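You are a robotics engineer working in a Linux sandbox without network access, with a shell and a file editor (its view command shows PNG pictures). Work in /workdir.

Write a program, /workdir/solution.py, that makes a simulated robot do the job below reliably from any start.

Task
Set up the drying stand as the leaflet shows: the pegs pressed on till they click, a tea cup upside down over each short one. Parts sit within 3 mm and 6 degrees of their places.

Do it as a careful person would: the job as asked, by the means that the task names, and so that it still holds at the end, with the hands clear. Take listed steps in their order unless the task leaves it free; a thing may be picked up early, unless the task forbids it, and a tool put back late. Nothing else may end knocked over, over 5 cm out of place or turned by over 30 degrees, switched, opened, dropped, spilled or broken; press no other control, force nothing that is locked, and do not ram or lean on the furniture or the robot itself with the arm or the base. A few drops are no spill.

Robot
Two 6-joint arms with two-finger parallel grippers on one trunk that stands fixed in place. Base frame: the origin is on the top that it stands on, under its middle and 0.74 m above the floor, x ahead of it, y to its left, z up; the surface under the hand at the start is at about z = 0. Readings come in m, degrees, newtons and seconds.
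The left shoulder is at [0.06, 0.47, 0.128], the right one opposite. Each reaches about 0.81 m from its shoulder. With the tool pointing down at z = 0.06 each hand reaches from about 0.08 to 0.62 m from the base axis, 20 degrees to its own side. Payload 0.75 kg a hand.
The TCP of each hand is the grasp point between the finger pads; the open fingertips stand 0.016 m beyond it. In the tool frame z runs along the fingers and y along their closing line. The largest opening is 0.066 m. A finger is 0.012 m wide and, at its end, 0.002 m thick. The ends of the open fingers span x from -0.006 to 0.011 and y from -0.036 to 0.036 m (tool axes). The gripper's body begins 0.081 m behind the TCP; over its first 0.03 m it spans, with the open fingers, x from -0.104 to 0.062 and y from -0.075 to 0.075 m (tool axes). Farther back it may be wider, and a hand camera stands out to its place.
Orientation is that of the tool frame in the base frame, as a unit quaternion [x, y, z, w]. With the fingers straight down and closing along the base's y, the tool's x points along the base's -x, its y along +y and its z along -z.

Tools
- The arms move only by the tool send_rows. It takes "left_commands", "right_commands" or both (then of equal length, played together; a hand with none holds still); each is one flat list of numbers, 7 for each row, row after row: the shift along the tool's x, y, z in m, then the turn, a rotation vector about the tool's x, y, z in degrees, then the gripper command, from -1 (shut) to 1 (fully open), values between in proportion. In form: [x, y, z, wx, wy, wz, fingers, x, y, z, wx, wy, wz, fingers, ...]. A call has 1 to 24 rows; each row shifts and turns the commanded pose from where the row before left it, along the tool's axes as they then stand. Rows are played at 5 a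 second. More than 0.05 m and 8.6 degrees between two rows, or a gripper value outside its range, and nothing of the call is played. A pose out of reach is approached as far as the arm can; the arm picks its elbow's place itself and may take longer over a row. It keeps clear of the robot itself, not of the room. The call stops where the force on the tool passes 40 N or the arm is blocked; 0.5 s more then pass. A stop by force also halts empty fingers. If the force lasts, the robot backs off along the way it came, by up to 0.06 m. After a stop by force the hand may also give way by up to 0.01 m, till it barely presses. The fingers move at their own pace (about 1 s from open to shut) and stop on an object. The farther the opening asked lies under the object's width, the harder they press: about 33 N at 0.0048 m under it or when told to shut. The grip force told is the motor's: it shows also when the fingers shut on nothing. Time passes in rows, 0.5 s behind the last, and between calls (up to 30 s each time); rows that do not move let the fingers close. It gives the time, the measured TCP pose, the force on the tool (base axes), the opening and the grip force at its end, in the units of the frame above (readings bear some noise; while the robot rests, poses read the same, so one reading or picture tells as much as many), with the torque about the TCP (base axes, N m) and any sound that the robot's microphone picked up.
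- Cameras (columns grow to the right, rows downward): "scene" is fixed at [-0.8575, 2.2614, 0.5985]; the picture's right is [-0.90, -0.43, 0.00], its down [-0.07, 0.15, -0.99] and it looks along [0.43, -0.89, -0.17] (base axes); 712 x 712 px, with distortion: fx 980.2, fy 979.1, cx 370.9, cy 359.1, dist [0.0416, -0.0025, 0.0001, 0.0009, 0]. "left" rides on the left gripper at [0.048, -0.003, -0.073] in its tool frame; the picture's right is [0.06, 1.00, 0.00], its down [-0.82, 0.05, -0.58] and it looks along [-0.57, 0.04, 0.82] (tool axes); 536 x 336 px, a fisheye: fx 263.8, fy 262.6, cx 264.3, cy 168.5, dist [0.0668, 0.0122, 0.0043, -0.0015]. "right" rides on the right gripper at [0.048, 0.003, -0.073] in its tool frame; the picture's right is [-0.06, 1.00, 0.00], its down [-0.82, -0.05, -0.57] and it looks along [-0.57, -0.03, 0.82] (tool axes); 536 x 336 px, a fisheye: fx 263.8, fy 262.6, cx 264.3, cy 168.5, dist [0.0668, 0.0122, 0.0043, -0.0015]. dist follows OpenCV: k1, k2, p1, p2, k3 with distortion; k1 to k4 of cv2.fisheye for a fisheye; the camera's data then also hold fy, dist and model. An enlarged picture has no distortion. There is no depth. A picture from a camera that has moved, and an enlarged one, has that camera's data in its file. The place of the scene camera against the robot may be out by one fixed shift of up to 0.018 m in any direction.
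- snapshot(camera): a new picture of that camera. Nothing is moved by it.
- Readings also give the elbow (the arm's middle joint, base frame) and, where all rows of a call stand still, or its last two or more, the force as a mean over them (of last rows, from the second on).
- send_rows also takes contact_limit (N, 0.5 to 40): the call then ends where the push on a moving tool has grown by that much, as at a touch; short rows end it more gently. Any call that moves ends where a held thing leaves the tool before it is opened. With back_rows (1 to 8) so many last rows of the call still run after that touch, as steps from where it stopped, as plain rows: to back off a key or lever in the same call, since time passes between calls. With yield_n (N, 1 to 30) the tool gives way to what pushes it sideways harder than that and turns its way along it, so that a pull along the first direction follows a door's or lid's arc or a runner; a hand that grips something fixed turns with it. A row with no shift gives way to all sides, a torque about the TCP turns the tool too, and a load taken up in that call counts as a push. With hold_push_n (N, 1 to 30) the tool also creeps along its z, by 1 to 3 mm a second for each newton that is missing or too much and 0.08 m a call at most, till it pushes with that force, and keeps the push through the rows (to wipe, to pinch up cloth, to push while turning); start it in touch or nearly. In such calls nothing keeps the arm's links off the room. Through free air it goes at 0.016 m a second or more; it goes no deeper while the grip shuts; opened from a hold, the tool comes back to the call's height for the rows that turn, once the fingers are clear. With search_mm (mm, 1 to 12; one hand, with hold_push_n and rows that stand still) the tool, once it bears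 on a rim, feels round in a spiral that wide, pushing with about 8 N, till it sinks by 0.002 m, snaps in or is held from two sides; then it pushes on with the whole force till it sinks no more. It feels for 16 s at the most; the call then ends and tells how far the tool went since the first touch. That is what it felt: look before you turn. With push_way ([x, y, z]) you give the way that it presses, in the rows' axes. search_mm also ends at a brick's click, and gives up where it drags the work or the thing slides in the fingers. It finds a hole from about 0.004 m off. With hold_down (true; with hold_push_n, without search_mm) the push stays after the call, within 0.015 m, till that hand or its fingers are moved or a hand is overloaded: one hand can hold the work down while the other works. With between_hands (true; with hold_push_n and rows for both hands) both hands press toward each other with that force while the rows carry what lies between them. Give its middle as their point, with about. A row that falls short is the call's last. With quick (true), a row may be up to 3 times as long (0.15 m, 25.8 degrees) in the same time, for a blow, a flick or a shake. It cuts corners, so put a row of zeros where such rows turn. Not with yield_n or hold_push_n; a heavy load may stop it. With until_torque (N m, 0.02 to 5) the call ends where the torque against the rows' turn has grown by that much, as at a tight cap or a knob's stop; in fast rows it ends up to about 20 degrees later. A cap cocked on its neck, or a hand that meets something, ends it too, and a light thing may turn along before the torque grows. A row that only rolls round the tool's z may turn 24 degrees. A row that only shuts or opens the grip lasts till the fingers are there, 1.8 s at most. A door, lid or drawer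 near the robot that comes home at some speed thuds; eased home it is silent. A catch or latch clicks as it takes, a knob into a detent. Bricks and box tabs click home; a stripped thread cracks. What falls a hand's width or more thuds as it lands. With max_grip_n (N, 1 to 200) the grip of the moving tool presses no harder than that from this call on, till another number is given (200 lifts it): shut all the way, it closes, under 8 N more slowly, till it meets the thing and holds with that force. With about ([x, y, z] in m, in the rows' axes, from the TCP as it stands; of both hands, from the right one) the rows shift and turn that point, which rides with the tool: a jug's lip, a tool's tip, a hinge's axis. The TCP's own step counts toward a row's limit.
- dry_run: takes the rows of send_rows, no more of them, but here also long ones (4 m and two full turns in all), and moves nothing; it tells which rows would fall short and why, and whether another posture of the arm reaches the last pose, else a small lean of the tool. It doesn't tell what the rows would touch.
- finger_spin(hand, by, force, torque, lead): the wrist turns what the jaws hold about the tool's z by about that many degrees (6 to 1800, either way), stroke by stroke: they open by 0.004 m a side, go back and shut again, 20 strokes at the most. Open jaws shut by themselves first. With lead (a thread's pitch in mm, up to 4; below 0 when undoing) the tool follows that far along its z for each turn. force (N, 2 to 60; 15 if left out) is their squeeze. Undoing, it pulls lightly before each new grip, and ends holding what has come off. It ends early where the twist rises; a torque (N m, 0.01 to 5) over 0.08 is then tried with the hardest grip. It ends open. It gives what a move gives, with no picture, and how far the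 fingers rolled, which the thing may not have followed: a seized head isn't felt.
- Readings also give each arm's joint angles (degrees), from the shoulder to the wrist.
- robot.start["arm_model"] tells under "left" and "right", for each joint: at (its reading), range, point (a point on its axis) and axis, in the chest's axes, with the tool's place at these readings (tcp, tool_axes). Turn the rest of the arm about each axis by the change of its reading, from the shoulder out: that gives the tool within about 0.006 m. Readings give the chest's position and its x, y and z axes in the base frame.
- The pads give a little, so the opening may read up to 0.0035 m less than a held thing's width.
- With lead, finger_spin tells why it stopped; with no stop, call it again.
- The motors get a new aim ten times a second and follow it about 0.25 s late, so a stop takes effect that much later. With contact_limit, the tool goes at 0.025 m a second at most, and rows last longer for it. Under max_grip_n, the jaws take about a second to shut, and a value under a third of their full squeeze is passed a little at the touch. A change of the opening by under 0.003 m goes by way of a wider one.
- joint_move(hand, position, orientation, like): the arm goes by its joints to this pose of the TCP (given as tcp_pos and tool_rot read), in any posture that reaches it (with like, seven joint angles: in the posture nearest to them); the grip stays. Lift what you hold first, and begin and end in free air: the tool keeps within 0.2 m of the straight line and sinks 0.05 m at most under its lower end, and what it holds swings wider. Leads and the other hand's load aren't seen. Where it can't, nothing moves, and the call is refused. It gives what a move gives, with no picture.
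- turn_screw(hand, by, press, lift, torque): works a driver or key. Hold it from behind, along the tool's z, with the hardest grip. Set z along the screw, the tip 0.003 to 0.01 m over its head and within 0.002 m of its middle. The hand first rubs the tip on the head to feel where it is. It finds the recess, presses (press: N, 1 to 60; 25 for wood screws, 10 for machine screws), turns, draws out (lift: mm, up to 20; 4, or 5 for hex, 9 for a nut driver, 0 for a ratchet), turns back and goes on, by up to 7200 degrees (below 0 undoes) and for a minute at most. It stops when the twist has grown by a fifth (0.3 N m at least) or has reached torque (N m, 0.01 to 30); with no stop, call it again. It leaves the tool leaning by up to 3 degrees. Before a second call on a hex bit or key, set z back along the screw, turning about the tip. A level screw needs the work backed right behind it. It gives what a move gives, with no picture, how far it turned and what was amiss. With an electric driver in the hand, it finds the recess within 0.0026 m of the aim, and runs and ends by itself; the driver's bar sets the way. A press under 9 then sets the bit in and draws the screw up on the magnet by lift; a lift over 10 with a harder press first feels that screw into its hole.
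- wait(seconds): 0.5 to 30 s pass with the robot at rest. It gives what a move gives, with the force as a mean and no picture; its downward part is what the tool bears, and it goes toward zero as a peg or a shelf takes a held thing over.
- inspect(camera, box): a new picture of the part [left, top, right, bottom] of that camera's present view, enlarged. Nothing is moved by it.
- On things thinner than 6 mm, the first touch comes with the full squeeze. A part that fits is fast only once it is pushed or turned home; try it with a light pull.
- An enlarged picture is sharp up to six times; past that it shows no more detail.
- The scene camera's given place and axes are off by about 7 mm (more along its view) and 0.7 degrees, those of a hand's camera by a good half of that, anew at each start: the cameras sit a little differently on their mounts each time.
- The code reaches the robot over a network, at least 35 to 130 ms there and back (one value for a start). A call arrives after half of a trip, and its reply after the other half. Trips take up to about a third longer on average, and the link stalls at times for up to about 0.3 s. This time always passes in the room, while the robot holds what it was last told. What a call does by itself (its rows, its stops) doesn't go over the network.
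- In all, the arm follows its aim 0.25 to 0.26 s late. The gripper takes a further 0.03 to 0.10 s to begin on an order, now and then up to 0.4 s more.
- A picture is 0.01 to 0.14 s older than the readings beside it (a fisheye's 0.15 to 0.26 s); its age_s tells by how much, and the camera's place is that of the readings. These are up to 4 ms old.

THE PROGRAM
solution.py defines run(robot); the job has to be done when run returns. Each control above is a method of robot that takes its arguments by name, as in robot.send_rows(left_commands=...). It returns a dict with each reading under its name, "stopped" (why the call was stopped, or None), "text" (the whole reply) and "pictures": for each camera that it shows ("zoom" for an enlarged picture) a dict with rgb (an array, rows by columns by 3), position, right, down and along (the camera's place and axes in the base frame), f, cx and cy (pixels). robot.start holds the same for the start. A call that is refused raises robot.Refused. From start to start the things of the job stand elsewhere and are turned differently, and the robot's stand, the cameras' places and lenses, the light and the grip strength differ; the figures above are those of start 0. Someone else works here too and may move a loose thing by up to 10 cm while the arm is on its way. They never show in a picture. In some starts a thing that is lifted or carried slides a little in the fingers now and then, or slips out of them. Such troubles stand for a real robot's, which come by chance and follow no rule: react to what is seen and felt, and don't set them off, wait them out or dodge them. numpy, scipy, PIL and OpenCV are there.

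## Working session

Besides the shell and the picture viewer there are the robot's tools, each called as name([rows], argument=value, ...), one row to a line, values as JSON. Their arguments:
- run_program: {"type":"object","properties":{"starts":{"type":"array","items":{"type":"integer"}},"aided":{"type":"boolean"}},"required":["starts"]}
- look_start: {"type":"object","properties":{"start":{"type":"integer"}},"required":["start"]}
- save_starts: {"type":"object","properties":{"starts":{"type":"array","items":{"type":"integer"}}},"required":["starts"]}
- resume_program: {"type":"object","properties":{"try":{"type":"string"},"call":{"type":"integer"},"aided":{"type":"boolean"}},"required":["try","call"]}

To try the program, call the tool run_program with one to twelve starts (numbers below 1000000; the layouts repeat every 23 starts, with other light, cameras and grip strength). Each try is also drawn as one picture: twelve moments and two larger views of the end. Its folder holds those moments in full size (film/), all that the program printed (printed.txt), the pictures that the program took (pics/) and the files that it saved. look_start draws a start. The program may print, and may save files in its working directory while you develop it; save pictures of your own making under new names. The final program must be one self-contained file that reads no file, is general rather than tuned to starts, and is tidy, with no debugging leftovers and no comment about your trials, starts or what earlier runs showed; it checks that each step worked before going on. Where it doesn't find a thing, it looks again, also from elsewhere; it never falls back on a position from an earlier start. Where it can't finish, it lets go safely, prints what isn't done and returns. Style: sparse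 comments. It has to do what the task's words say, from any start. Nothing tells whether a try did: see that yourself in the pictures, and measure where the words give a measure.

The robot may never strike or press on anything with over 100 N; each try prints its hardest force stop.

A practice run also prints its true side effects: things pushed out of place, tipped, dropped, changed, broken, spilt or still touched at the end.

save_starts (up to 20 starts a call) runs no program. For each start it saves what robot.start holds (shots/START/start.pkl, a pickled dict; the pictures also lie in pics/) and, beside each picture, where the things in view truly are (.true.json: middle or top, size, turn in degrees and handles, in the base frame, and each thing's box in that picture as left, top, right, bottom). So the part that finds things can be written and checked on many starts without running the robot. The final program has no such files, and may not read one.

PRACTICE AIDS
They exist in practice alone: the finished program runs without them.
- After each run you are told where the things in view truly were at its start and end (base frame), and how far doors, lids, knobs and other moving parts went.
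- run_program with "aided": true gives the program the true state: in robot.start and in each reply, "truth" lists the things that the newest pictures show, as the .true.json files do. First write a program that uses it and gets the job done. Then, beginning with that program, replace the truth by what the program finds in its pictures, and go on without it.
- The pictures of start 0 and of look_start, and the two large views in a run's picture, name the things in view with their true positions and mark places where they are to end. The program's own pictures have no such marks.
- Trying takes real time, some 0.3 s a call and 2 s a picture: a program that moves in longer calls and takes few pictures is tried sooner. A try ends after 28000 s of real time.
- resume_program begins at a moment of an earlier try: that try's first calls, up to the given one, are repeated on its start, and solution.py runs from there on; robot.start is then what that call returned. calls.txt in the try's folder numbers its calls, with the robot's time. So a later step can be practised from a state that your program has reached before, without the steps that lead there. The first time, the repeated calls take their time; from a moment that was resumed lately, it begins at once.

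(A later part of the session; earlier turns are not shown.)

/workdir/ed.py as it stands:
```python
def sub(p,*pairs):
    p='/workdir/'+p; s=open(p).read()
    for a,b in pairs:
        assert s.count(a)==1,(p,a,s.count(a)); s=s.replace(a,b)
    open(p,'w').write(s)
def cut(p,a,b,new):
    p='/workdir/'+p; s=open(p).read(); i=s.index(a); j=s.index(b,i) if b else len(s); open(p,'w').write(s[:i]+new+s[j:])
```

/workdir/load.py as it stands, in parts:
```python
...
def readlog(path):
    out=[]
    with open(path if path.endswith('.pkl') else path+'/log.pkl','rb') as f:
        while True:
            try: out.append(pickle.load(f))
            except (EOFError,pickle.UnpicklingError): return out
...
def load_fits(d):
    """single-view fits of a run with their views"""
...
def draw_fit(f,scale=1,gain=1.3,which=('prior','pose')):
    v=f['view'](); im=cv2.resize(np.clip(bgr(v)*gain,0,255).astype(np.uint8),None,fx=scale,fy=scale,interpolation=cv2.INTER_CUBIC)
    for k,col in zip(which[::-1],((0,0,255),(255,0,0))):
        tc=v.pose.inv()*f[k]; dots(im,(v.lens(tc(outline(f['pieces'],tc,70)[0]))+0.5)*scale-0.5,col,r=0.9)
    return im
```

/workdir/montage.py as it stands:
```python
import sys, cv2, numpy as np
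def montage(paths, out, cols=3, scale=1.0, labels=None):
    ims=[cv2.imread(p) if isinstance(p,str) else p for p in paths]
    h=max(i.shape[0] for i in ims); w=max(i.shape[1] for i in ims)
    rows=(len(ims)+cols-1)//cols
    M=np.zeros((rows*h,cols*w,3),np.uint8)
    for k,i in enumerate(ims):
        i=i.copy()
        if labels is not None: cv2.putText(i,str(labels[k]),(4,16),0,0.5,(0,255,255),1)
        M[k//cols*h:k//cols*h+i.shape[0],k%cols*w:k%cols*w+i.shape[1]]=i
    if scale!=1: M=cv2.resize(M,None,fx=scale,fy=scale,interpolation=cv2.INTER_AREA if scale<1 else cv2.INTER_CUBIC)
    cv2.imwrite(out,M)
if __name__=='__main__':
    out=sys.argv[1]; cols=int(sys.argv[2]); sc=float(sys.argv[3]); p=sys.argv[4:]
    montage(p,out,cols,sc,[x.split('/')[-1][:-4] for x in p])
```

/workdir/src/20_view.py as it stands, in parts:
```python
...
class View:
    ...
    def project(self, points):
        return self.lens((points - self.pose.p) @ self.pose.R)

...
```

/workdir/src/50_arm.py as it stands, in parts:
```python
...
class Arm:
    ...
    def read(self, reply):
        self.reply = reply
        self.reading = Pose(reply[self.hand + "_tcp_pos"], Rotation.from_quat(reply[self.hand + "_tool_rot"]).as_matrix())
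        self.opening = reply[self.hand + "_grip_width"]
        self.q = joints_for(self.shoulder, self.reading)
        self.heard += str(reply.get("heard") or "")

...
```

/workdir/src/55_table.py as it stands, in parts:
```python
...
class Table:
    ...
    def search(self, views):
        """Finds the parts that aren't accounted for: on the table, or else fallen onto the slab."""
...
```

```bash
cd /workdir && sed -n 776,872p runs/016_start80/trace.txt | cut -c1-150 | grep -v "slab marks"| head -64; sed -n 1071,1095p runs/016_start80/trace.txt | cut -c1-150
```

```text
 PLAN hoop right cost 5.9 lean 35 turn 90 [ 0.33   0.128 -0.   ] tilt 0 -> 1 [ 0.342 -0.152  0.02 ] 1049.5
  travel right [-1.9  0.  -3.6 -0.3  0.4 -0.2] 1060.7
 refit hoop None 1 [-0.4 -0.1 -0.  -0.   0.   0.2] 0.95 140
 refit hoop None 1 [0. 0. 0. 0. 0. 0.] 0.00 0
 refit hoop None 1 [-0.5 -0.3 -0.  -0.  -0.  -0.1] 0.94 115
 refit divider None 1 [-0.3 -0.   0.   0.  -0.  -1.8] 0.67 82
   align [ 0.9 -0.5  0.3 -0.3 -0.  -0.2] -0.6 N 
 fingers 0.000 -> 0.0489
  travel right [ 1.3  0.6 -1.8  0.2 -0.1  0.1] 1075.2
 inhand [ 0.3 -0.5  0.4  0.5 -0.4  3.3] [(115/127)] 0.0491
  slab error [ 0.1 -0.7] True
   align [ 1.2  0.6  9.5  0.9 -0.8 -0.2] -23.0 N 
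   align [ 1.   0.7  9.3  0.9 -0.7  0. ] -23.0 N 
   align [ 1.2  2.7  8.5  1.4 -0.8  0.2] -22.2 N 
   align [ 0.3  1.6  9.4  1.1 -0.7 -0.1] -22.5 N 
   align [ 1.2  2.2  9.2  1.3 -0.7  0.1] -22.1 N 
   lower [ 1.2  2.2 15.9  1.3 -0.7  0.1] -22.1 N 
   lower [ 0.   0.7  6.8  0.4 -0.   0.3] 5.6 N 
   lower [ 0.5  1.7  5.3  0.4 -0.2  0.7] 8.7 N 
MISSED hoop [ 0.5  1.7  5.6  0.4 -0.2  0.7] 
  travel right [ 1.6  1.2  0.8 -0.1 -0.1  0.1] 1086.5
 inhand [-0.1 -0.   0.1  0.  -0.1  0.2] [(116/126)] 0.0491
  slab error [ 0.3 -0.6] True
   align [ 1.5  1.4  7.5  0.6 -0.5  0.4] -3.0 N 
   align [ 0.3 -0.1  5.2  0.4 -0.5 -0.3] -3.2 N 
   align [ 1.1  1.1  3.7  0.7 -0.7 -0.1] -4.0 N 
   align [-0.1 -0.3  4.   0.4 -0.3 -0. ] -3.7 N 
   align [ 0.4  1.   3.   0.5 -0.4  0.2] -5.3 N 
   lower [ 0.4  1.   9.7  0.5 -0.4  0.2] -5.3 N 
   lower [ 0.4  1.4  6.   0.5 -0.3  0.2] 2.2 N 
   lower [ 0.5  1.3  5.6  0.2 -0.5  0.5] 8.1 N 
MISSED hoop [ 0.5  1.3  5.9  0.2 -0.5  0.5] 
  travel right [ 0.6  1.3 -0.9 -0.1  0.   0.3] 1097.8
 inhand [ 0.3  0.1 -0.2 -0.1  0.2 -0.2] [(108/126 112/127 116/128 121/127 120/126 122/128 120/126 0/85)] 0.0491
  slab error [ 0.5 -0.8] True
   align [ 0.9 -0.2  5.8  0.4 -0.4  0.3] -2.6 N 
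   align [ 0.8  0.7  3.1  0.6 -0.7 -0.2] -4.3 N 
   lower [ 0.8  0.7  9.8  0.6 -0.7 -0.2] -4.3 N 
   lower [-0.3  1.8  6.1  0.4 -0.6 -0. ] 3.0 N 
   lower [-0.2  1.9  5.6  0.4 -0.6  0.3] 8.3 N 
MISSED hoop [-0.2  1.9  5.9  0.4 -0.6  0.3] 
  travel right [ 0.5  1.4 -1.1  0.2 -0.3  0.1] 1106.2
 inhand [ 0.   0.  -0.1 -0.   0.  -0.1] [(105/126 108/127 108/128 119/127 119/126 120/127 119/126 0/85)] 0.0491
  slab error [ 0.5 -0.8] True
   align [-0.1  0.6  5.9  0.4 -0.4 -0.1] -4.0 N 
   align [ 0.7 -0.3  4.3  0.3 -0.2 -0.1] -5.4 N 
   align [ 0.9  0.3  2.3  0.5 -0.3  0.2] -5.6 N 
   align [ 0.2  0.5  1.2  0.5 -0.4  0.2] -6.1 N 
   lower [ 0.2  0.5  7.9  0.5 -0.4  0.2] -6.1 N 
   lower [-0.5  0.4  7.6  0.4 -0.3  0.1] 3.5 N 
   lower [-1.1  0.9  6.3  0.3 -0.3  0.4] 7.7 N 
MISSED hoop [-1.1  0.9  6.6  0.3 -0.3  0.4] 
  travel right [-0.6  0.1 -0.9 -0.1  0.2  0. ] 1116.7
 inhand [-0.3 -0.1  0.4  0.2 -0.1  0.3] [(118/126)] 0.0491
  slab error [ 0.5 -0.7] True
   align [ 0.2  1.   6.7  0.7 -0.5  0.2] -0.9 N 
   align [ 0.1  0.6  5.   0.4 -0.5 -0. ] -3.8 N 
   align [ 1.3  1.4  3.9  0.8 -0.7 -0.2] -4.1 N 
   align [ 0.1  0.1  4.3  0.3 -0.2 -0. ] -5.4 N 
   align [ 0.5  0.5  3.9  0.4 -0.2  0.2] -5.4 N 
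   lower [ 0.5  0.5 10.6  0.4 -0.2  0.2] -5.4 N 
   lower [ 1.1  1.3  7.1  0.6 -0.3  0.1] 4.0 N 
   lower [ 0.7  1.9  5.7  0.4 -0.2  0.3] 6.1 N 
MISSED hoop [ 0.7  1.9  6.   0.4 -0.2  0.3] 
 PLAN hoop right cost 5.9 lean 35 turn 90 [ 0.332  0.13  -0.   ] tilt 0 -> 1 [ 0.342 -0.152  0.02 ] 1337.5
  travel right [-4.2 -1.9 -4.6 -0.5  0.5 -0.2] 1393.7
 refit hoop None 1 [-0.6 -0.5 -0.  -0.   0.  -0. ] 0.95 140
   align [-1.4 -0.4 -0.9 -0.3  0.2 -0. ] -0.4 N 
   align [ 0.2  2.1 -0.6  0.3 -0.4  0.3] -2.4 N 
   align [ 0.1  0.5 -2.2 -0.2  0.2 -0.2] -3.0 N 
 fingers 0.000 -> 0.0493
  travel right [-1.8 -1.  -1.2 -0.2  0.3  0.2] 1409.9
 inhand [ 0.3 -0.5  0.9  0.6 -0.6  3.8] [(118/126)] 0.0488
 slab marks 41 of 32 [ 0.   0.8  0.2 -0.1  0.1 -0.1]
  slab error [ 0.3 -0.6] True
   align [ 0.5  2.1  9.1  0.8 -0.7  0. ] -0.3 N 
   align [ 1.1  2.4  7.3  0.9 -0.6  0.1] -2.3 N 
   align [ 0.3  0.2  6.5  0.6 -0.2  0.1] -2.3 N 
   align [ 1.1  0.7  5.9  0.8 -0.7 -0.1] -1.7 N 
   align [ 0.6  0.7  5.7  0.8 -0.3  0.1] -1.7 N 
   lower [ 0.6  0.7 12.4  0.8 -0.3  0.1] -1.7 N 
   lower [-0.4  0.9  5.6  0.2 -0.   0.3] 4.0 N 
   lower [-0.8  0.5  3.5 -0.2  0.6  1.2] 6.3 N 
   lower [-0.2  0.2  0.  -0.3  0.3  1.6] 8.4 N 
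 entered [-0.2  0.2  0.3 -0.3  0.3  1.6] 
 fingers 0.066 -> 0.0661
 refit hoop 1 1 [ 0.5  2.3  0.2 -0.2 -0.  -1. ] 0.44 140
 slab marks 65 of 23 [-0.4  1.   0.4 -0.1 -0.  -0.1]
  slab error [ 0.6 -0.8] None
```

```bash
cd /workdir && for s in 77 78 81 76 72; do echo $s; grep "PLAN hoop\|MISSED hoop" runs/016_start$s/trace.txt | cut -c1-110; done
```

```text
77
 PLAN hoop left cost 1.1 lean -15 turn 90 [0.407 0.299 0.   ] tilt 0 -> 0 [ 0.348 -0.05   0.02 ] 183.8
 PLAN hoop left cost 0.3 lean -15 turn 90 [0.351 0.18  0.   ] tilt 0 -> 1 [ 0.349 -0.014  0.02 ] 475.0
 PLAN hoop left cost 0.2 lean 12 turn 90 [0.259 0.185 0.   ] tilt 0 -> 2 [0.349 0.022 0.02 ] 507.0
MISSED hoop [-0.1 -0.1  5.3  0.1  0.1 -0.1] 
MISSED hoop [-0.4 -0.4  4.3 -0.4 -0.2  0.1] 
MISSED hoop [-1.1 -0.5  5.5 -0.4 -0.1 -0.3] 
 PLAN hoop left cost 0.0 lean 0 turn 90 [0.468 0.14  0.   ] tilt 0 -> 3 [0.35  0.058 0.02 ] 574.1
78
 PLAN hoop left cost 1.4 lean 24 turn 90 [ 0.262  0.182 -0.   ] tilt 0 -> 0 [ 0.33  -0.089  0.02 ] 316.8
MISSED hoop [ 0.8 -3.3  7.7 -0.7 -0.3 -0.1] 
 PLAN hoop left cost 0.5 lean -15 turn 90 [ 0.33   0.083 -0.   ] tilt 0 -> 1 [ 0.329 -0.053  0.02 ] 640.1
 PLAN hoop left cost 0.2 lean 12 turn 90 [ 0.446  0.213 -0.   ] tilt 0 -> 2 [ 0.328 -0.017  0.02 ] 670.6
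 PLAN hoop left cost 0.2 lean 12 turn 90 [ 0.435  0.268 -0.   ] tilt 0 -> 3 [0.327 0.019 0.02 ] 698.8
MISSED hoop [-0.8  1.4  5.7  0.3  0.2  0.6] 
MISSED hoop [ 0.5 -0.1  7.  -0.5 -0.2  0.4] 
MISSED hoop [ 0.8 -1.3  9.1 -0.8 -0.5  0. ] 
MISSED hoop [-0.8  0.4  6.2 -0.5  0.   0.5] 
MISSED hoop [-0.  -0.9  9.4 -0.6 -0.1 -0.2] 
81
 PLAN hoop left cost 1.4 lean -15 turn 90 [0.496 0.17  0.   ] tilt 0 -> 0 [ 0.32  -0.064  0.02 ] 379.8
 PLAN hoop left cost 0.2 lean 12 turn 90 [0.355 0.215 0.   ] tilt 0 -> 1 [ 0.322 -0.028  0.02 ] 501.7
 PLAN hoop left cost 0.3 lean 12 turn 90 [0.262 0.209 0.   ] tilt 0 -> 2 [0.323 0.008 0.02 ] 526.5
 PLAN hoop left cost 5.2 lean -15 turn 0 [0.586 0.207 0.   ] tilt 0 -> 3 [0.324 0.044 0.02 ] 561.0
MISSED hoop [ 1.4 -2.2  4.3 -0.6 -0.5 -0.1] 
MISSED hoop [-0.4  0.4  4.4 -0.2  0.2  0.3] 
MISSED hoop [ 1.  -3.3  4.8 -0.6 -0.7 -0.4] 
MISSED hoop [ 2.  -1.4  9.4 -0.4 -0.8  0. ] 
MISSED hoop [-0.3  0.9  9.6  0.1 -0.2  0. ] 
MISSED hoop [ 0.9 -2.3  9.8 -0.9 -0.5 -0.2] 
MISSED hoop [ 0.8 -1.5  9.2 -0.7 -0.7 -0.1] 
 PLAN hoop left cost 5.5 lean -15 turn 0 [ 0.589  0.206 -0.   ] tilt 0 -> 3 [0.324 0.044 0.02 ] 806.3
76
 PLAN hoop right cost 3.9 lean 24 turn 90 [0.347 0.075 0.   ] tilt 0 -> 0 [ 0.356 -0.161  0.02 ] 510.1
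 PLAN hoop left cost 3.1 lean 35 turn 90 [0.345 0.144 0.   ] tilt 0 -> 1 [ 0.355 -0.125  0.02 ] 201.5
 PLAN hoop left cost 3.0 lean 35 turn 90 [0.555 0.138 0.   ] tilt 0 -> 2 [ 0.354 -0.089  0.02 ] 576.2
 PLAN hoop left cost 1.0 lean 24 turn 90 [0.451 0.058 0.   ] tilt 0 -> 3 [ 0.353 -0.053  0.02 ] 608.4
MISSED hoop [ 2.4 -1.5  8.2 -0.7 -0.6  0.2] 
72
 PLAN hoop left cost 1.3 lean 24 turn 90 [0.33  0.193 0.   ] tilt 0 -> 0 [ 0.345 -0.076  0.02 ] 183.9
 PLAN hoop left cost 0.3 lean -15 turn 90 [0.425 0.163 0.   ] tilt 0 -> 1 [ 0.342 -0.04   0.02 ] 486.6
MISSED hoop [ 0.7 -1.7  5.4 -0.4 -0.4  0.1] 
 PLAN hoop left cost 0.2 lean 12 turn 90 [0.438 0.215 0.   ] tilt 0 -> 2 [ 0.339 -0.004  0.02 ] 531.0
 PLAN hoop left cost 3.0 lean 35 turn 90 [0.345 0.29  0.   ] tilt 0 -> 3 [0.335 0.032 0.02 ] 558.5
```

```bash
cd /workdir && export OMP_NUM_THREADS=1 OPENBLAS_NUM_THREADS=1; for r in 014 015 016; do echo $r $(cat runs/${r}_*/trace.txt | grep -c "PLAN hoop") $(cat runs/${r}_*/trace.txt | grep -c "MISSED hoop") peg $(cat runs/${r}_*/trace.txt | grep -c "MISSED short") ; done; cat > t50.py <<'E'
import glob,re,numpy as np
for d in sorted(glob.glob('runs/01[4-9]_*')+glob.glob('runs/0[2-9]*')):
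    L=open(d+'/trace.txt').read().split('\n'); on=False
    for l in L:
        if l.startswith(' PLAN'):
            on=l.startswith(' PLAN hoop') and '-> None' not in l; head=l[11:].split('[')[0]+l.split('->')[1][:2]; miss=0; ih=None
        if not on: continue
        if l.startswith(' inhand') and ih is None: ih=l[8:90]
        if l.startswith('MISSED'): miss+=1
        if l.startswith(' entered') or l.startswith(' GIVE'):
            if miss or abs(float(ih.split(']')[0].split()[-1]))>1.5 : print(d[5:],head,'miss',miss,ih,l[:45])
            on=False
E
python t50.py
```

```text
014 52 6 peg 10
015 49 4 peg 5
016 51 25 peg 6Traceback (most recent call last):
  File "/workdir/t50.py", line 11, in <module>
    if miss or abs(float(ih.split(']')[0].split()[-1]))>1.5 : print(d[5:],head,'miss',miss,ih,l[:45])
                         ^^^^^^^^
AttributeError: 'NoneType' object has no attribute 'split'
```

```bash
cd /workdir && sed -i 's/if miss or abs/if ih and (miss or abs/; s/>1.5 :/>1.5):/' t50.py && python t50.py
```

```text
014_start47 left cost 2.3 lean 35 turn 90  0 miss 1 [-0.6 -0.   0.2  0.  -0.1  0.1] [(134/140)] 0.0491  entered [-0.3  0.7 -0.5  0.1  0.4 -0.1] 
014_start54 left cost 1.1 lean -15 turn 90  0 miss 0 [-1.3  0.3  2.6 -1.7  0.4  6.1] [(79/113 107/113)] 0.0488  entered [-0.6 -0.1 -1.5  0.2  0.   0.4] 
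014_start54 left cost 0.3 lean -15 turn 90  1 miss 0 [-0.   0.2  0.4 -1.1 -0.1  4.3] [(102/112)] 0.0491  entered [-0.  -0.3  0.4  0.1  0.1  0.4] 
014_start55 left cost 1.5 lean 24 turn 90  0 miss 2 [ 0.1  0.3  0.3 -0.4 -0.1  0.1] [(133/140)] 0.0491  entered [ 0.1  0.2 -0.5 -0.3  0.1  0. ] 
014_start60 right cost 0.2 lean 12 turn 90  0 miss 1 [ 0.2  0.3  0.3 -0.5 -0.  -0.2] [(131/140)] 0.0492  entered [ 0.2 -0.4 -0.8 -0.1  0.3  0.1] 
014_start61 left cost 0.2 lean 12 turn 90  1 miss 1 [ 0.2 -0.1 -0.   0.1  0.2  0. ] [(92/140 93/140 93/140 90/140 51/129 89/140 90/140  entered [-1.6  0.5  0.9  0.2  0.4  0.1] 
014_start63 left cost 4.5 lean 24 turn 0  3 miss 1 [ 0.1  0.3  0.2 -0.6 -0.3  0.6] [(101/109)] 0.0039  entered [-0.2  0.6  0.4  0.5  0.2  0.2] 
015_start47 left cost 2.2 lean 35 turn 90  0 miss 0 [-0.1  0.6  0.9 -0.8 -0.8 -2.1] [(121/126)] 0.0489  entered [-1.3  0.3  0.2  0.2  0.3 -0.2] 
015_start47 left cost 0.9 lean 24 turn 90  1 miss 1 [ 0.6 -0.1 -0.6  0.1  0.5 -0.2] [(121/127)] 0.0492  entered [-1.   1.4  0.4  0.4  0.1  0.1] 
015_start54 left cost 1.1 lean -15 turn 90  0 miss 0 [ 0.7 -0.2  0.3  1.   0.3 -4.1] [(102/107)] 0.0489  entered [ 0.3 -0.8 -0.2 -0.2 -0.2 -0.4] 
015_start54 left cost 0.3 lean -15 turn 90  1 miss 1 [-0.5  0.1 -0.  -0.1 -0.  -0. ] [(104/106)] 0.0494  entered [-0.7 -0.3 -1.7  0.1 -0.   0.1] 
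015_start63 left cost 1.3 lean 24 turn 90  0 miss 1 [-0.1 -0.2  0.4  0.3 -0.3  0.1] [(125/126)] 0.0492  entered [-0.8  0.6 -0.8  0.3  0.4  0.1] 
015_start63 left cost 0.3 lean -15 turn 90  1 miss 1 [ 0.  -0.1  0.2  0.1  0.3  0. ] [(103/107)] 0.0493  entered [0.1 1.3 0.7 0.3 0.3 0.3] 
015_start67 left cost 3.1 lean 24 turn 90  2 miss 0 [ 0.1 -0.1  0.5 -0.2 -0.5  3.1] [(95/126 95/126 96/126 96/126 63/126 94/125 94/125  entered [ 0.1  0.1  0.8 -0.   0.4  1.1] 
016_start72 left cost 0.3 lean -15 turn 90  1 miss 1 [-0.8  0.  -0.2 -0.  -0.1  0.2] [(88/96)] 0.0488  entered [-1.1  1.2 -0.3  0.3  0.3 -0.1] 
016_start75 left cost 0.1 lean 0 turn 90  1 miss 0 [-2.1  0.8  3.6 -0.2  0.3 -5.5] [(85/117 114/118)] 0.0488  entered [-1.4  0.5 -1.9  0.3  0.1 -0.3] 
016_start76 left cost 1.0 lean 24 turn 90  3 miss 1 [ 1.  -0.5 -0.7  0.6  0.6 -0.2] [(115/126)] 0.0491  entered [-1.4  0.9 -0.1  0.2  0.3 -0.2] 
016_start77 left cost 0.2 lean 12 turn 90  2 miss 3 [-0.4 -0.2 -0.1  0.2 -0.1  0.1] [(90/125 92/126 91/126 91/126 50/122 90/124 90/124  entered [-0.2  0.3  0.2  0.   0.1  0.1] 
016_start78 left cost 1.4 lean 24 turn 90  0 miss 1 [-0.5 -0.6  0.4  0.6 -0.6  3.5] [(115/126)] 0.0489  entered [-0.8  0.5  0.6 -0.1  0.1  0.3] 
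016_start78 left cost 0.2 lean 12 turn 90  3 miss 5 [ 0.9 -0.5  0.3  0.7  0.3  2.5] [(78/125 83/125 85/126 85/125 49/119 86/126 35/123  entered [-0.6 -0.1  0.3 -0.1  0.4  0.6] 
016_start80 right cost 5.9 lean 35 turn 90  1 miss 7 [ 0.3 -0.5  0.4  0.5 -0.4  3.3] [(115/127)] 0.0491  GIVE UP 1150.4 [ 0.345 -0.149  0.094] 0.0491
016_start80 right cost 5.9 lean 35 turn 90  1 miss 0 [ 0.3 -0.5  0.9  0.6 -0.6  3.8] [(118/126)] 0.0488  entered [-0.2  0.2  0.3 -0.3  0.3  1.6] 
016_start81 left cost 5.2 lean -15 turn 0  3 miss 7 [ 0.7  0.   0.3 -0.   0.5 -0.3] [(69/69)] 0.004  GIVE UP 660.6 [0.319 0.042 0.109] 0.0038 tim
```

```bash
cd /workdir && export OMP_NUM_THREADS=1 OPENBLAS_NUM_THREADS=1; cat t34.py; cat > t51.py <<'E'
exec(open('load.py').read())
# usage: dir:time ...   draws the best in-hand fit of the snapshot nearest that time
ims=[]
for a in sys.argv[1:]:
    d,t=a.split(':'); d='runs/'+d; L=readlog(d); F,c=load_fits(d)
    T=[]; tt={}
    for n,kw,r in L:
        if n=='snapshot': T.append(r.get('time_s'))
    T=np.array(T,float); i=np.abs(T-float(t)).argmin()
    fs=[f for f in F if f['pic']==i]
    f=max(fs,key=lambda f:f['tally'][0]/max(f['tally'][1],1)+0.1*(f is fs[0])); v=f['view'](); print(a,T[i],len(fs),f['tally'])
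    im=draw_fit(f,3,gain=1.6); u=(v.project(f['pose'](np.vstack(f['pieces']).mean(0))[None])[0]*3).astype(int)
    im=cv2.copyMakeBorder(im,300,300,300,300,cv2.BORDER_CONSTANT); ims.append(im[u[1]+300-190:u[1]+300+190,u[0]:u[0]+600])
while len(ims)%2: ims.append(ims[0]*0)
cv2.imwrite('tmp/a.png',np.vstack([np.hstack(ims[i:i+2]) for i in range(0,len(ims),2)]))
E
grep -A12 "PLAN hoop.*-> 2" runs/016_start77/trace.txt | grep travel; grep -A12 "PLAN hoop.*-> 3" runs/016_start78/trace.txt | grep travel;  grep -A12 "PLAN hoop.*-> 3" runs/016_start81/trace.txt | grep travel
```

```text
exec(open('load.py').read())
F,c=load_fits(sys.argv[1]); idx=list(map(int,sys.argv[2:]))
montage([draw_fit(F[i],1.2) for i in idx],'tmp/a.png',2,1,['%d %s'%(i,F[i]['tally']) for i in idx])
  travel left [-0.1 -0.   1.6  0.1 -0.2  0. ] 512.3
  travel left [ 0.  -0.4  1.7 -0.1  0.3  0.1] 525.0
  travel left [-1.3  3.  -4.1  0.1  0.3 -0.2] 707.7
  travel left [ 1.5 -1.   0.8 -0.2 -0.1  0.1] 720.6
  travel left [-0.8  0.6 -2.7  0.4  0.1 -0.2] 571.4
  travel left [-1.2  0.7 -1.7  0.2  0.  -0.3] 590.3
  travel left [ 0.8  2.  -0.7  0.1  0.   0.1] 822.1
  travel left [ 0.8  0.7 -1.8  0.5  0.  -0. ] 842.2
```

```bash
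cd /workdir && export OMP_NUM_THREADS=1 OPENBLAS_NUM_THREADS=1; python t51.py 016_start77:525 016_start78:720.6 016_start80:1075.2 016_start81:590.3
```

```text
Traceback (most recent call last):
  File "/workdir/t51.py", line 11, in <module>
    f=max(fs,key=lambda f:f['tally'][0]/max(f['tally'][1],1)+0.1*(f is fs[0])); v=f['view'](); print(a,T[i],len(fs),f['tally'])
ValueError: max() iterable argument is empty
```

View /workdir/tmp/a.png

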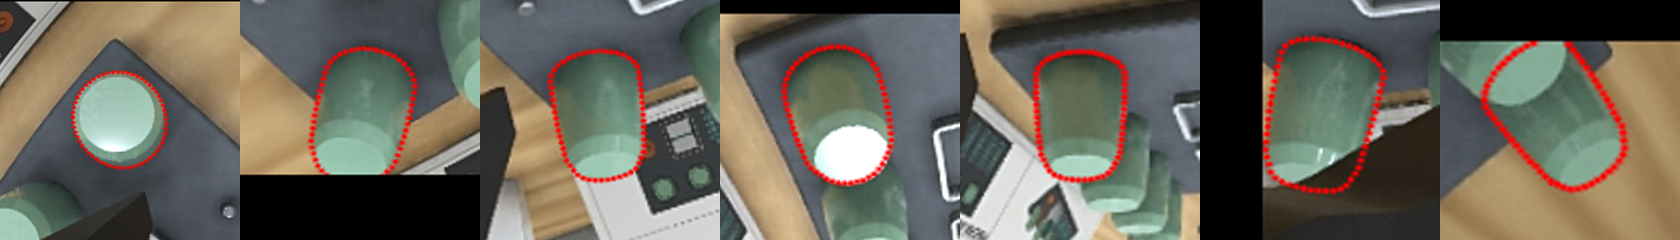

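```bash
cd /workdir && export OMP_NUM_THREADS=1 OPENBLAS_NUM_THREADS=1; python - <<'E'
from ed import *
sub('t51.py',("        if n=='snapshot': T.append(r.get('time_s'))","        if n=='snapshot': T.append(now)\n        elif not isinstance(r,str): now=r['time_s']"))
E
python t51.py 016_start77:525 016_start78:720.6 016_start80:1075.2 016_start81:590.3
```

```text
016_start77:525 525.0 8 [ 90 125]
016_start78:720.6 720.6 8 [ 78 125]
016_start80:1075.2 1075.2 1 [115 127]
016_start81:590.3 590.3 1 [69 69]
```

View /workdir/tmp/a.png

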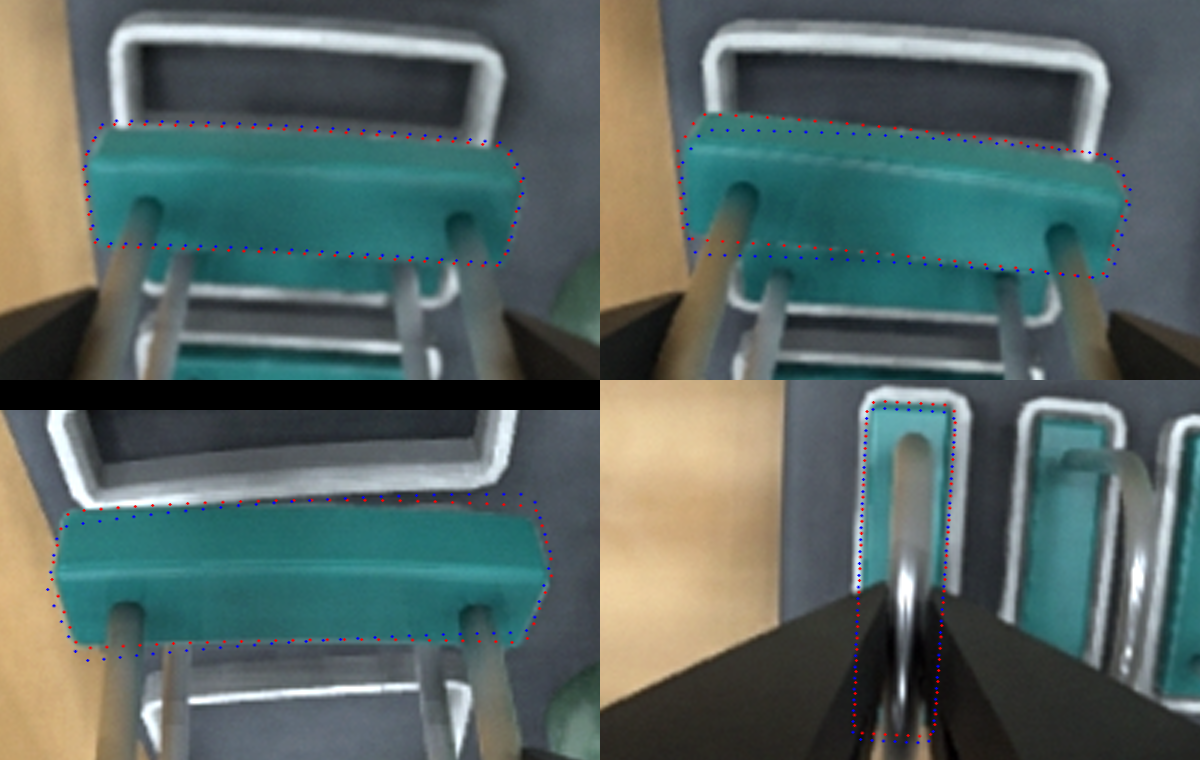

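```bash
cd /workdir && show(){ grep -A$3 "PLAN hoop.*-> $2" runs/016_start$1/trace.txt | head -$3 | grep -v "slab marks\|refit\|travel" | cut -c1-105 | awk '/align/{a=$0;next} {if(a)print a; a=""; print}'; }; show 81 3 62; echo; show 77 2 48;  echo; show 78 3 80
```

```text
 PLAN hoop left cost 5.2 lean -15 turn 0 [0.586 0.207 0.   ] tilt 0 -> 3 [0.324 0.044 0.02 ] 561.0
   align [-0.1  0.6  2.1  0.4  0.  -0. ] 0.0 N 
 fingers 0.000 -> 0.0040
 inhand [ 0.7  0.   0.3 -0.   0.5 -0.3] [(69/69)] 0.004
  slab error [-0.2 -0.2] True
   align [ 0.5 -0.8  5.8 -0.7 -0.5 -0.2] 0.2 N 
   lower [ 0.5 -0.8 12.5 -0.7 -0.5 -0.2] 0.2 N 
   lower [ 0.8 -0.7  4.1 -0.3 -0.3  0. ] 5.0 N 
   lower [ 1.4 -2.2  4.  -0.6 -0.5 -0.1] 9.9 N 
MISSED hoop [ 1.4 -2.2  4.3 -0.6 -0.5 -0.1] 
 inhand [-0.3 -0.2 -0.   0.6 -0.2 -0.4] [(68/69)] 0.004
  slab error [ 0.1 -0.4] True
   align [ 0.2 -1.7  5.2 -1.  -0.1 -0.1] -1.2 N 
   lower [ 0.2 -1.7 11.9 -1.  -0.1 -0.1] -1.2 N 
   lower [-0.2  0.7  4.9 -0.2  0.2  0.4] 4.9 N 
   lower [-0.4  0.4  4.1 -0.2  0.2  0.3] 9.5 N 
MISSED hoop [-0.4  0.4  4.4 -0.2  0.2  0.3] 
 inhand [ 0.3  0.  -0.3 -0.1  0.2  0.4] [(69/69)] 0.004
  slab error [ 0.1 -0.3] True
   align [ 0.3 -1.8  4.9 -0.8 -0.7  0. ] -1.5 N 
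   lower [ 0.3 -1.8 11.6 -0.8 -0.7  0. ] -1.5 N 
   lower [-0.1 -1.9  4.5 -0.3 -0.4 -0.4] 3.6 N 
   lower [ 1.  -3.3  4.5 -0.6 -0.7 -0.4] 7.9 N 
MISSED hoop [ 1.  -3.3  4.8 -0.6 -0.7 -0.4] 
 inhand [ 1.5 -0.6 -4.7  1.  -0.5  0.5] [(42/64 50/53)] 0.004
  slab error [-0.1 -0. ] True
   align [ 0.8 -1.3  8.2 -0.9 -0.4  0.1] -20.4 N 
   lower [ 0.8 -1.3 14.9 -0.9 -0.4  0.1] -20.4 N 
   lower [ 1.5 -1.1  9.1 -0.4 -0.5  0. ] 6.6 N 
   lower [ 2.  -1.4  9.1 -0.4 -0.8  0. ] 11.7 N 
MISSED hoop [ 2.  -1.4  9.4 -0.4 -0.8  0. ] 
 inhand [-0.4  0.2 -0.2 -0.6 -0.3  0.3] [(60/67)] 0.004

 PLAN hoop left cost 0.2 lean 12 turn 90 [0.259 0.185 0.   ] tilt 0 -> 2 [0.349 0.022 0.02 ] 507.0
   align [ 0.6  0.7  0.4 -0.2  0.2  0. ] 0.1 N 
 fingers 0.000 -> 0.0490
 inhand [-0.4 -0.2 -0.1  0.2 -0.1  0.1] [(90/125 92/126 91/126 91/126 50/122 90/124 90/124 0/140)] 0.049
  slab error [0.2 0.5] None
   align [ 0.8 -0.7  5.9 -0.4 -0.5  0. ] -1.6 N 
   lower [ 0.8 -0.7 12.6 -0.4 -0.5  0. ] -1.6 N 
   lower [ 0.8 -0.7  6.2 -0.1 -0.4 -0. ] 4.6 N 
   lower [-0.1 -0.1  5.   0.1  0.1 -0.1] 8.1 N 
MISSED hoop [-0.1 -0.1  5.3  0.1  0.1 -0.1] 
 inhand [-0.1  0.2  0.7 -0.2 -0.3 -0.2] [(89/125 88/126 88/126 88/126 49/115 85/125 87/124 68/125)] 0.049
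  slab error [0.5 0.6] True
   align [-1.2  0.5  1.1 -0.3  0.  -0.3] -3.6 N 
   lower [-1.2  0.5  7.8 -0.3  0.  -0.3] -3.6 N 
   lower [ 1.2 -1.8  7.6 -0.8 -0.5  0.2] 4.1 N 
   lower [-0.4 -0.4  4.  -0.4 -0.2  0.1] 6.9 N 
MISSED hoop [-0.4 -0.4  4.3 -0.4 -0.2  0.1] 
 inhand [ 0.2 -0.2 -0.6  0.2  0.2 -0. ] [(86/125 86/126 87/126 86/125 50/120 86/125 85/125 48/124)] 0.049
  slab error [0.3 0.4] None
   align [ 0.6 -0.6  3.4 -0.7 -0.6 -0.1] -0.5 N 
   lower [ 0.6 -0.6 10.1 -0.7 -0.6 -0.1] -0.5 N 
   lower [-1.1 -0.3  5.4 -0.4 -0.1 -0.3] 4.7 N 
   lower [-1.1 -0.5  5.2 -0.4 -0.1 -0.3] 9.4 N 

 PLAN hoop left cost 0.2 lean 12 turn 90 [ 0.435  0.268 -0.   ] tilt 0 -> 3 [0.327 0.019 0.02 ] 698.8
   align [ 0.3  0.6  1.1 -0.3 -0.1 -0. ] 0.7 N 
 fingers 0.000 -> 0.0492
 inhand [ 0.9 -0.5  0.3  0.7  0.3  2.5] [(78/125 83/125 85/126 85/125 49/119 86/126 35/123 85/126)] 0.049
  slab error [ 0.6 -0.1] None
   align [ 0.2 -1.1  4.5 -0.6 -0.5  0.2] -1.6 N 
   lower [ 0.2 -1.1 11.2 -0.6 -0.5  0.2] -1.6 N 
   lower [-1.   2.   6.   0.3  0.1  0.2] 4.5 N 
   lower [-0.8  1.4  5.4  0.3  0.2  0.6] 8.9 N 
MISSED hoop [-0.8  1.4  5.7  0.3  0.2  0.6] 
 inhand [-0.1 -0.  -0.2  0.  -0.   0.4] [(80/125 87/126 87/126 88/126 42/113 88/125 87/126 88/125)] 0.049
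  slab error [0.5 0.4] None
   align [-0.  -0.7  2.1 -0.6 -0.3  0.1] -2.6 N 
   lower [-0.  -0.7  8.8 -0.6 -0.3  0.1] -2.6 N 
   lower [ 1.2 -0.8  8.3 -0.8 -0.3  0.3] 5.4 N 
   lower [ 0.5 -0.1  6.7 -0.5 -0.2  0.4] 9.1 N 
MISSED hoop [ 0.5 -0.1  7.  -0.5 -0.2  0.4] 
 inhand [ 0.3  0.  -0.  -0.   0.2 -0.6] [(76/125 80/125 79/125 90/126 49/120 87/125 39/124 87/126)] 0.049
  slab error [0.6 0.2] None
   align [ 0.6 -1.3  5.  -1.  -0.5 -0. ] -0.1 N 
   lower [ 0.6 -1.3 11.7 -1.  -0.5 -0. ] -0.1 N 
   lower [ 0.8 -1.3  8.8 -0.8 -0.5  0. ] 8.4 N 
MISSED hoop [ 0.8 -1.3  9.1 -0.8 -0.5  0. ] 
 inhand [-0.3 -0.   0.  -0.  -0.2  0.4] [(79/125 81/125 85/124 87/126 45/112 81/125 86/125 88/126)] 0.049
  slab error [0.4 0.2] None
   align [-0.1 -0.   2.5 -0.7 -0.2  0.3] -1.5 N 
   lower [-0.1 -0.   9.2 -0.7 -0.2  0.3] -1.5 N 
   lower [-1.6  1.3  6.7 -0.3  0.2  0.5] 5.4 N 
   lower [-0.8  0.4  5.9 -0.5  0.   0.5] 9.4 N 
MISSED hoop [-0.8  0.4  6.2 -0.5  0.   0.5] 
 inhand [ 0.2 -0.  -0.   0.1  0.1  0.1] [(81/125 86/125 86/125 89/126 49/119 88/125 36/124 88/125)] 0.049
  slab error [0.3 0.2] None
   align [ 0.5 -1.3  6.2 -0.8 -0.3 -0.1] -1.7 N 
   lower [ 0.5 -1.3 12.9 -0.8 -0.3 -0.1] -1.7 N 
   lower [-0.  -0.9  9.1 -0.6 -0.1 -0.2] 8.2 N 
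MISSED hoop [-0.  -0.9  9.4 -0.6 -0.1 -0.2] 
 inhand [-0.2  0.2  0.9 -0.4 -0.4  0.4] [(84/126 87/125 87/125 88/125 42/104 87/125 87/125 69/125)] 0.049
  slab error [0.6 0.2] None
   align [-0.  -0.3  3.5 -0.8 -0.2  0.1] -0.8 N 
   lower [-0.  -0.3 10.2 -0.8 -0.2  0.1] -0.8 N 
   lower [-0.3  0.2  4.5 -0.3  0.2  0.5] 3.0 N 
   lower [-0.6 -0.1 -0.  -0.1  0.4  0.6] 2.4 N 
 entered [-0.6 -0.1  0.3 -0.1  0.4  0.6] 
 fingers 0.066 -> 0.0658
  slab error [ 0.9 -0. ] None
 PLAN spoon holder right cost 0.2 lean 0 turn 0 [ 0.528 -0.515  0.   ] tilt 0 -> 0 [ 0.331 -0.155  0.02 ]
```

```bash
cd /workdir && export OMP_NUM_THREADS=1 OPENBLAS_NUM_THREADS=1; cat > t52.py <<'E'
import glob,re,numpy as np,collections
S=collections.defaultdict(list)
for d in sorted(glob.glob('runs/01[4-9]_*')+glob.glob('runs/0[2-9]*')):
    L=open(d+'/trace.txt').read().split('\n'); key=None
    for l in L:
        if l.startswith(' PLAN'):
            key=(l[6:].split(' left')[0].split(' right')[0],re.search(r'turn (\d+)',l).group(1)); lean=np.radians(float(re.search(r'lean (-?\d+)',l).group(1)))
        if l.startswith(' inhand') and key:
            v=np.array(re.search(r'\[(.*?)\]',l).group(1).split(),float)
            c,s=np.cos(lean),np.sin(lean); M=np.array([[-c,0,s],[0,1,0],[-s,0,-c]])
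            S[key].append(np.r_[M@v[:3],M@v[3:]]); key=None
np.set_printoptions(precision=2,suppress=True,linewidth=170)
for k,v in S.items():
    v=np.array(v); print(k,len(v),'med',np.median(v,0),'mad',1.48*np.median(np.abs(v-np.median(v,0)),0),'p90',np.percentile(np.abs(v),90,axis=0))
E
python t52.py; cat t43.py | head -30
```

```text
('short peg', '0') 144 med [-0.3   0.2  -0.1   0.09 -0.2   0.  ] mad [0.44 0.15 0.14 0.16 0.3  0.  ] p90 [1.11 0.4  0.4  0.38 0.7  0.14]
('cup', '0') 163 med [ 0.    0.2  -0.3  -0.09 -0.1   0.  ] mad [0.44 0.15 0.3  0.17 0.3  0.03] p90 [0.67 0.4  0.7  0.32 0.5  0.12]
('hoop', '0') 16 med [ 0.14  0.1  -0.1   0.32 -0.1  -0.03] mad [0.3  0.22 0.25 0.56 0.3  0.31] p90 [0.63 0.3  0.36 0.9  0.5  0.36]
('hoop', '90') 134 med [-0.1   0.1  -0.15  0.14  0.    0.03] mad [0.58 0.15 0.36 0.26 0.44 0.22] p90 [0.98 0.37 0.69 0.5  0.6  0.87]
('spoon holder', '0') 34 med [-0.1   0.3  -0.15 -0.05  0.1   0.1 ] mad [0.3  0.15 0.44 0.08 0.3  0.15] p90 [0.47 0.57 3.47 0.2  0.6  0.37]
('divider', '0') 28 med [-0.01  0.2  -0.29  0.02 -0.1  -0.17] mad [0.64 0.15 0.26 0.32 0.15 0.43] p90 [1.08 0.6  0.53 0.56 0.7  0.84]
('tall peg', '0') 36 med [ 0.4   0.2  -0.26 -0.05 -0.1   0.  ] mad [0.3  0.3  0.08 0.07 0.15 0.  ] p90 [0.75 0.4  0.4  0.4  0.4  0.  ]
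('divider', '90') 6 med [ 0.41  0.2  -0.39  0.17 -0.15  0.04] mad [0.85 0.07 0.26 0.25 0.22 0.21] p90 [0.99 0.25 0.57 0.35 0.3  0.36]
# in-hand fits: behaviour without and with made-up slides
exec(open('load.py').read())
import collections
def cases(run):
    for d in sorted(glob.glob('runs/%s_start*'%run)):
        F,c=load_fits(d); seen=set()
        for f in F:
            low=np.vstack(f['pieces'])[:,2].min()
            if low<-0.02 and f['pic'] not in seen:
                seen.add(f['pic']); kind=next(k for k in KINDS if k.material==f['material'])
                grip=min(GRIPS[kind],key=lambda g:abs(g.height+low-np.vstack(kind.pieces)[:,2].min()))
                yield d[-7:],kind,grip,f['view'],f['prior']*Pose(-UP*grip.height)
if __name__=='__main__':
  res=collections.defaultdict(list); rng=np.random.default_rng(0)
  for name,kind,grip,view,exp in cases(sys.argv[1]):
    v=view(); pose,share=fit_held(v,kind,grip,exp); m=Pose(UP*grip.height)
    d=(v.tool.inv()*pose*m).minus(v.tool.inv()*exp*m)*([1e3]*3+[1/DEG]*3)
    res[kind.name,round(grip.turn),'share'].append(share)
    if np.abs(d[:3]).max()>2.5 or np.abs(d[3:]).max()>3 or share<0.5: print(name,kind.name,grip.turn,d.round(1),'%.2f'%share)
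    elif len(sys.argv)>2:
        for tag,drop,piv in (('drop3',0.003,0),('drop7',0.007,0),('piv5',0.002,5),('piv10',0.004,10)):
            e=(pose*m).plus(np.r_[UP*drop,v.tool.R[:,1]*piv*DEG*rng.choice([-1,1])])*m.inv()
            p,s=fit_held(view(),kind,grip,e)
            res[kind.name,round(grip.turn),tag].append((norm((p.p-pose.p)[:2])*1e3,abs(p.p[2]-pose.p[2])*1e3,s))
  for k in sorted(res):
    a=np.array(res[k])
    print(k,len(a),np.percentile(a,[0,10,50]).round(2) if a.ndim==1 else 'xy med %.1f p90 %.1f | z med %.1f p90 %.1f | lost %.2f'%(*np.percentile(a[:,0],[50,90]),*np.percentile(a[:,1],[50,90]),(a[:,2]<0.4).mean()))
```

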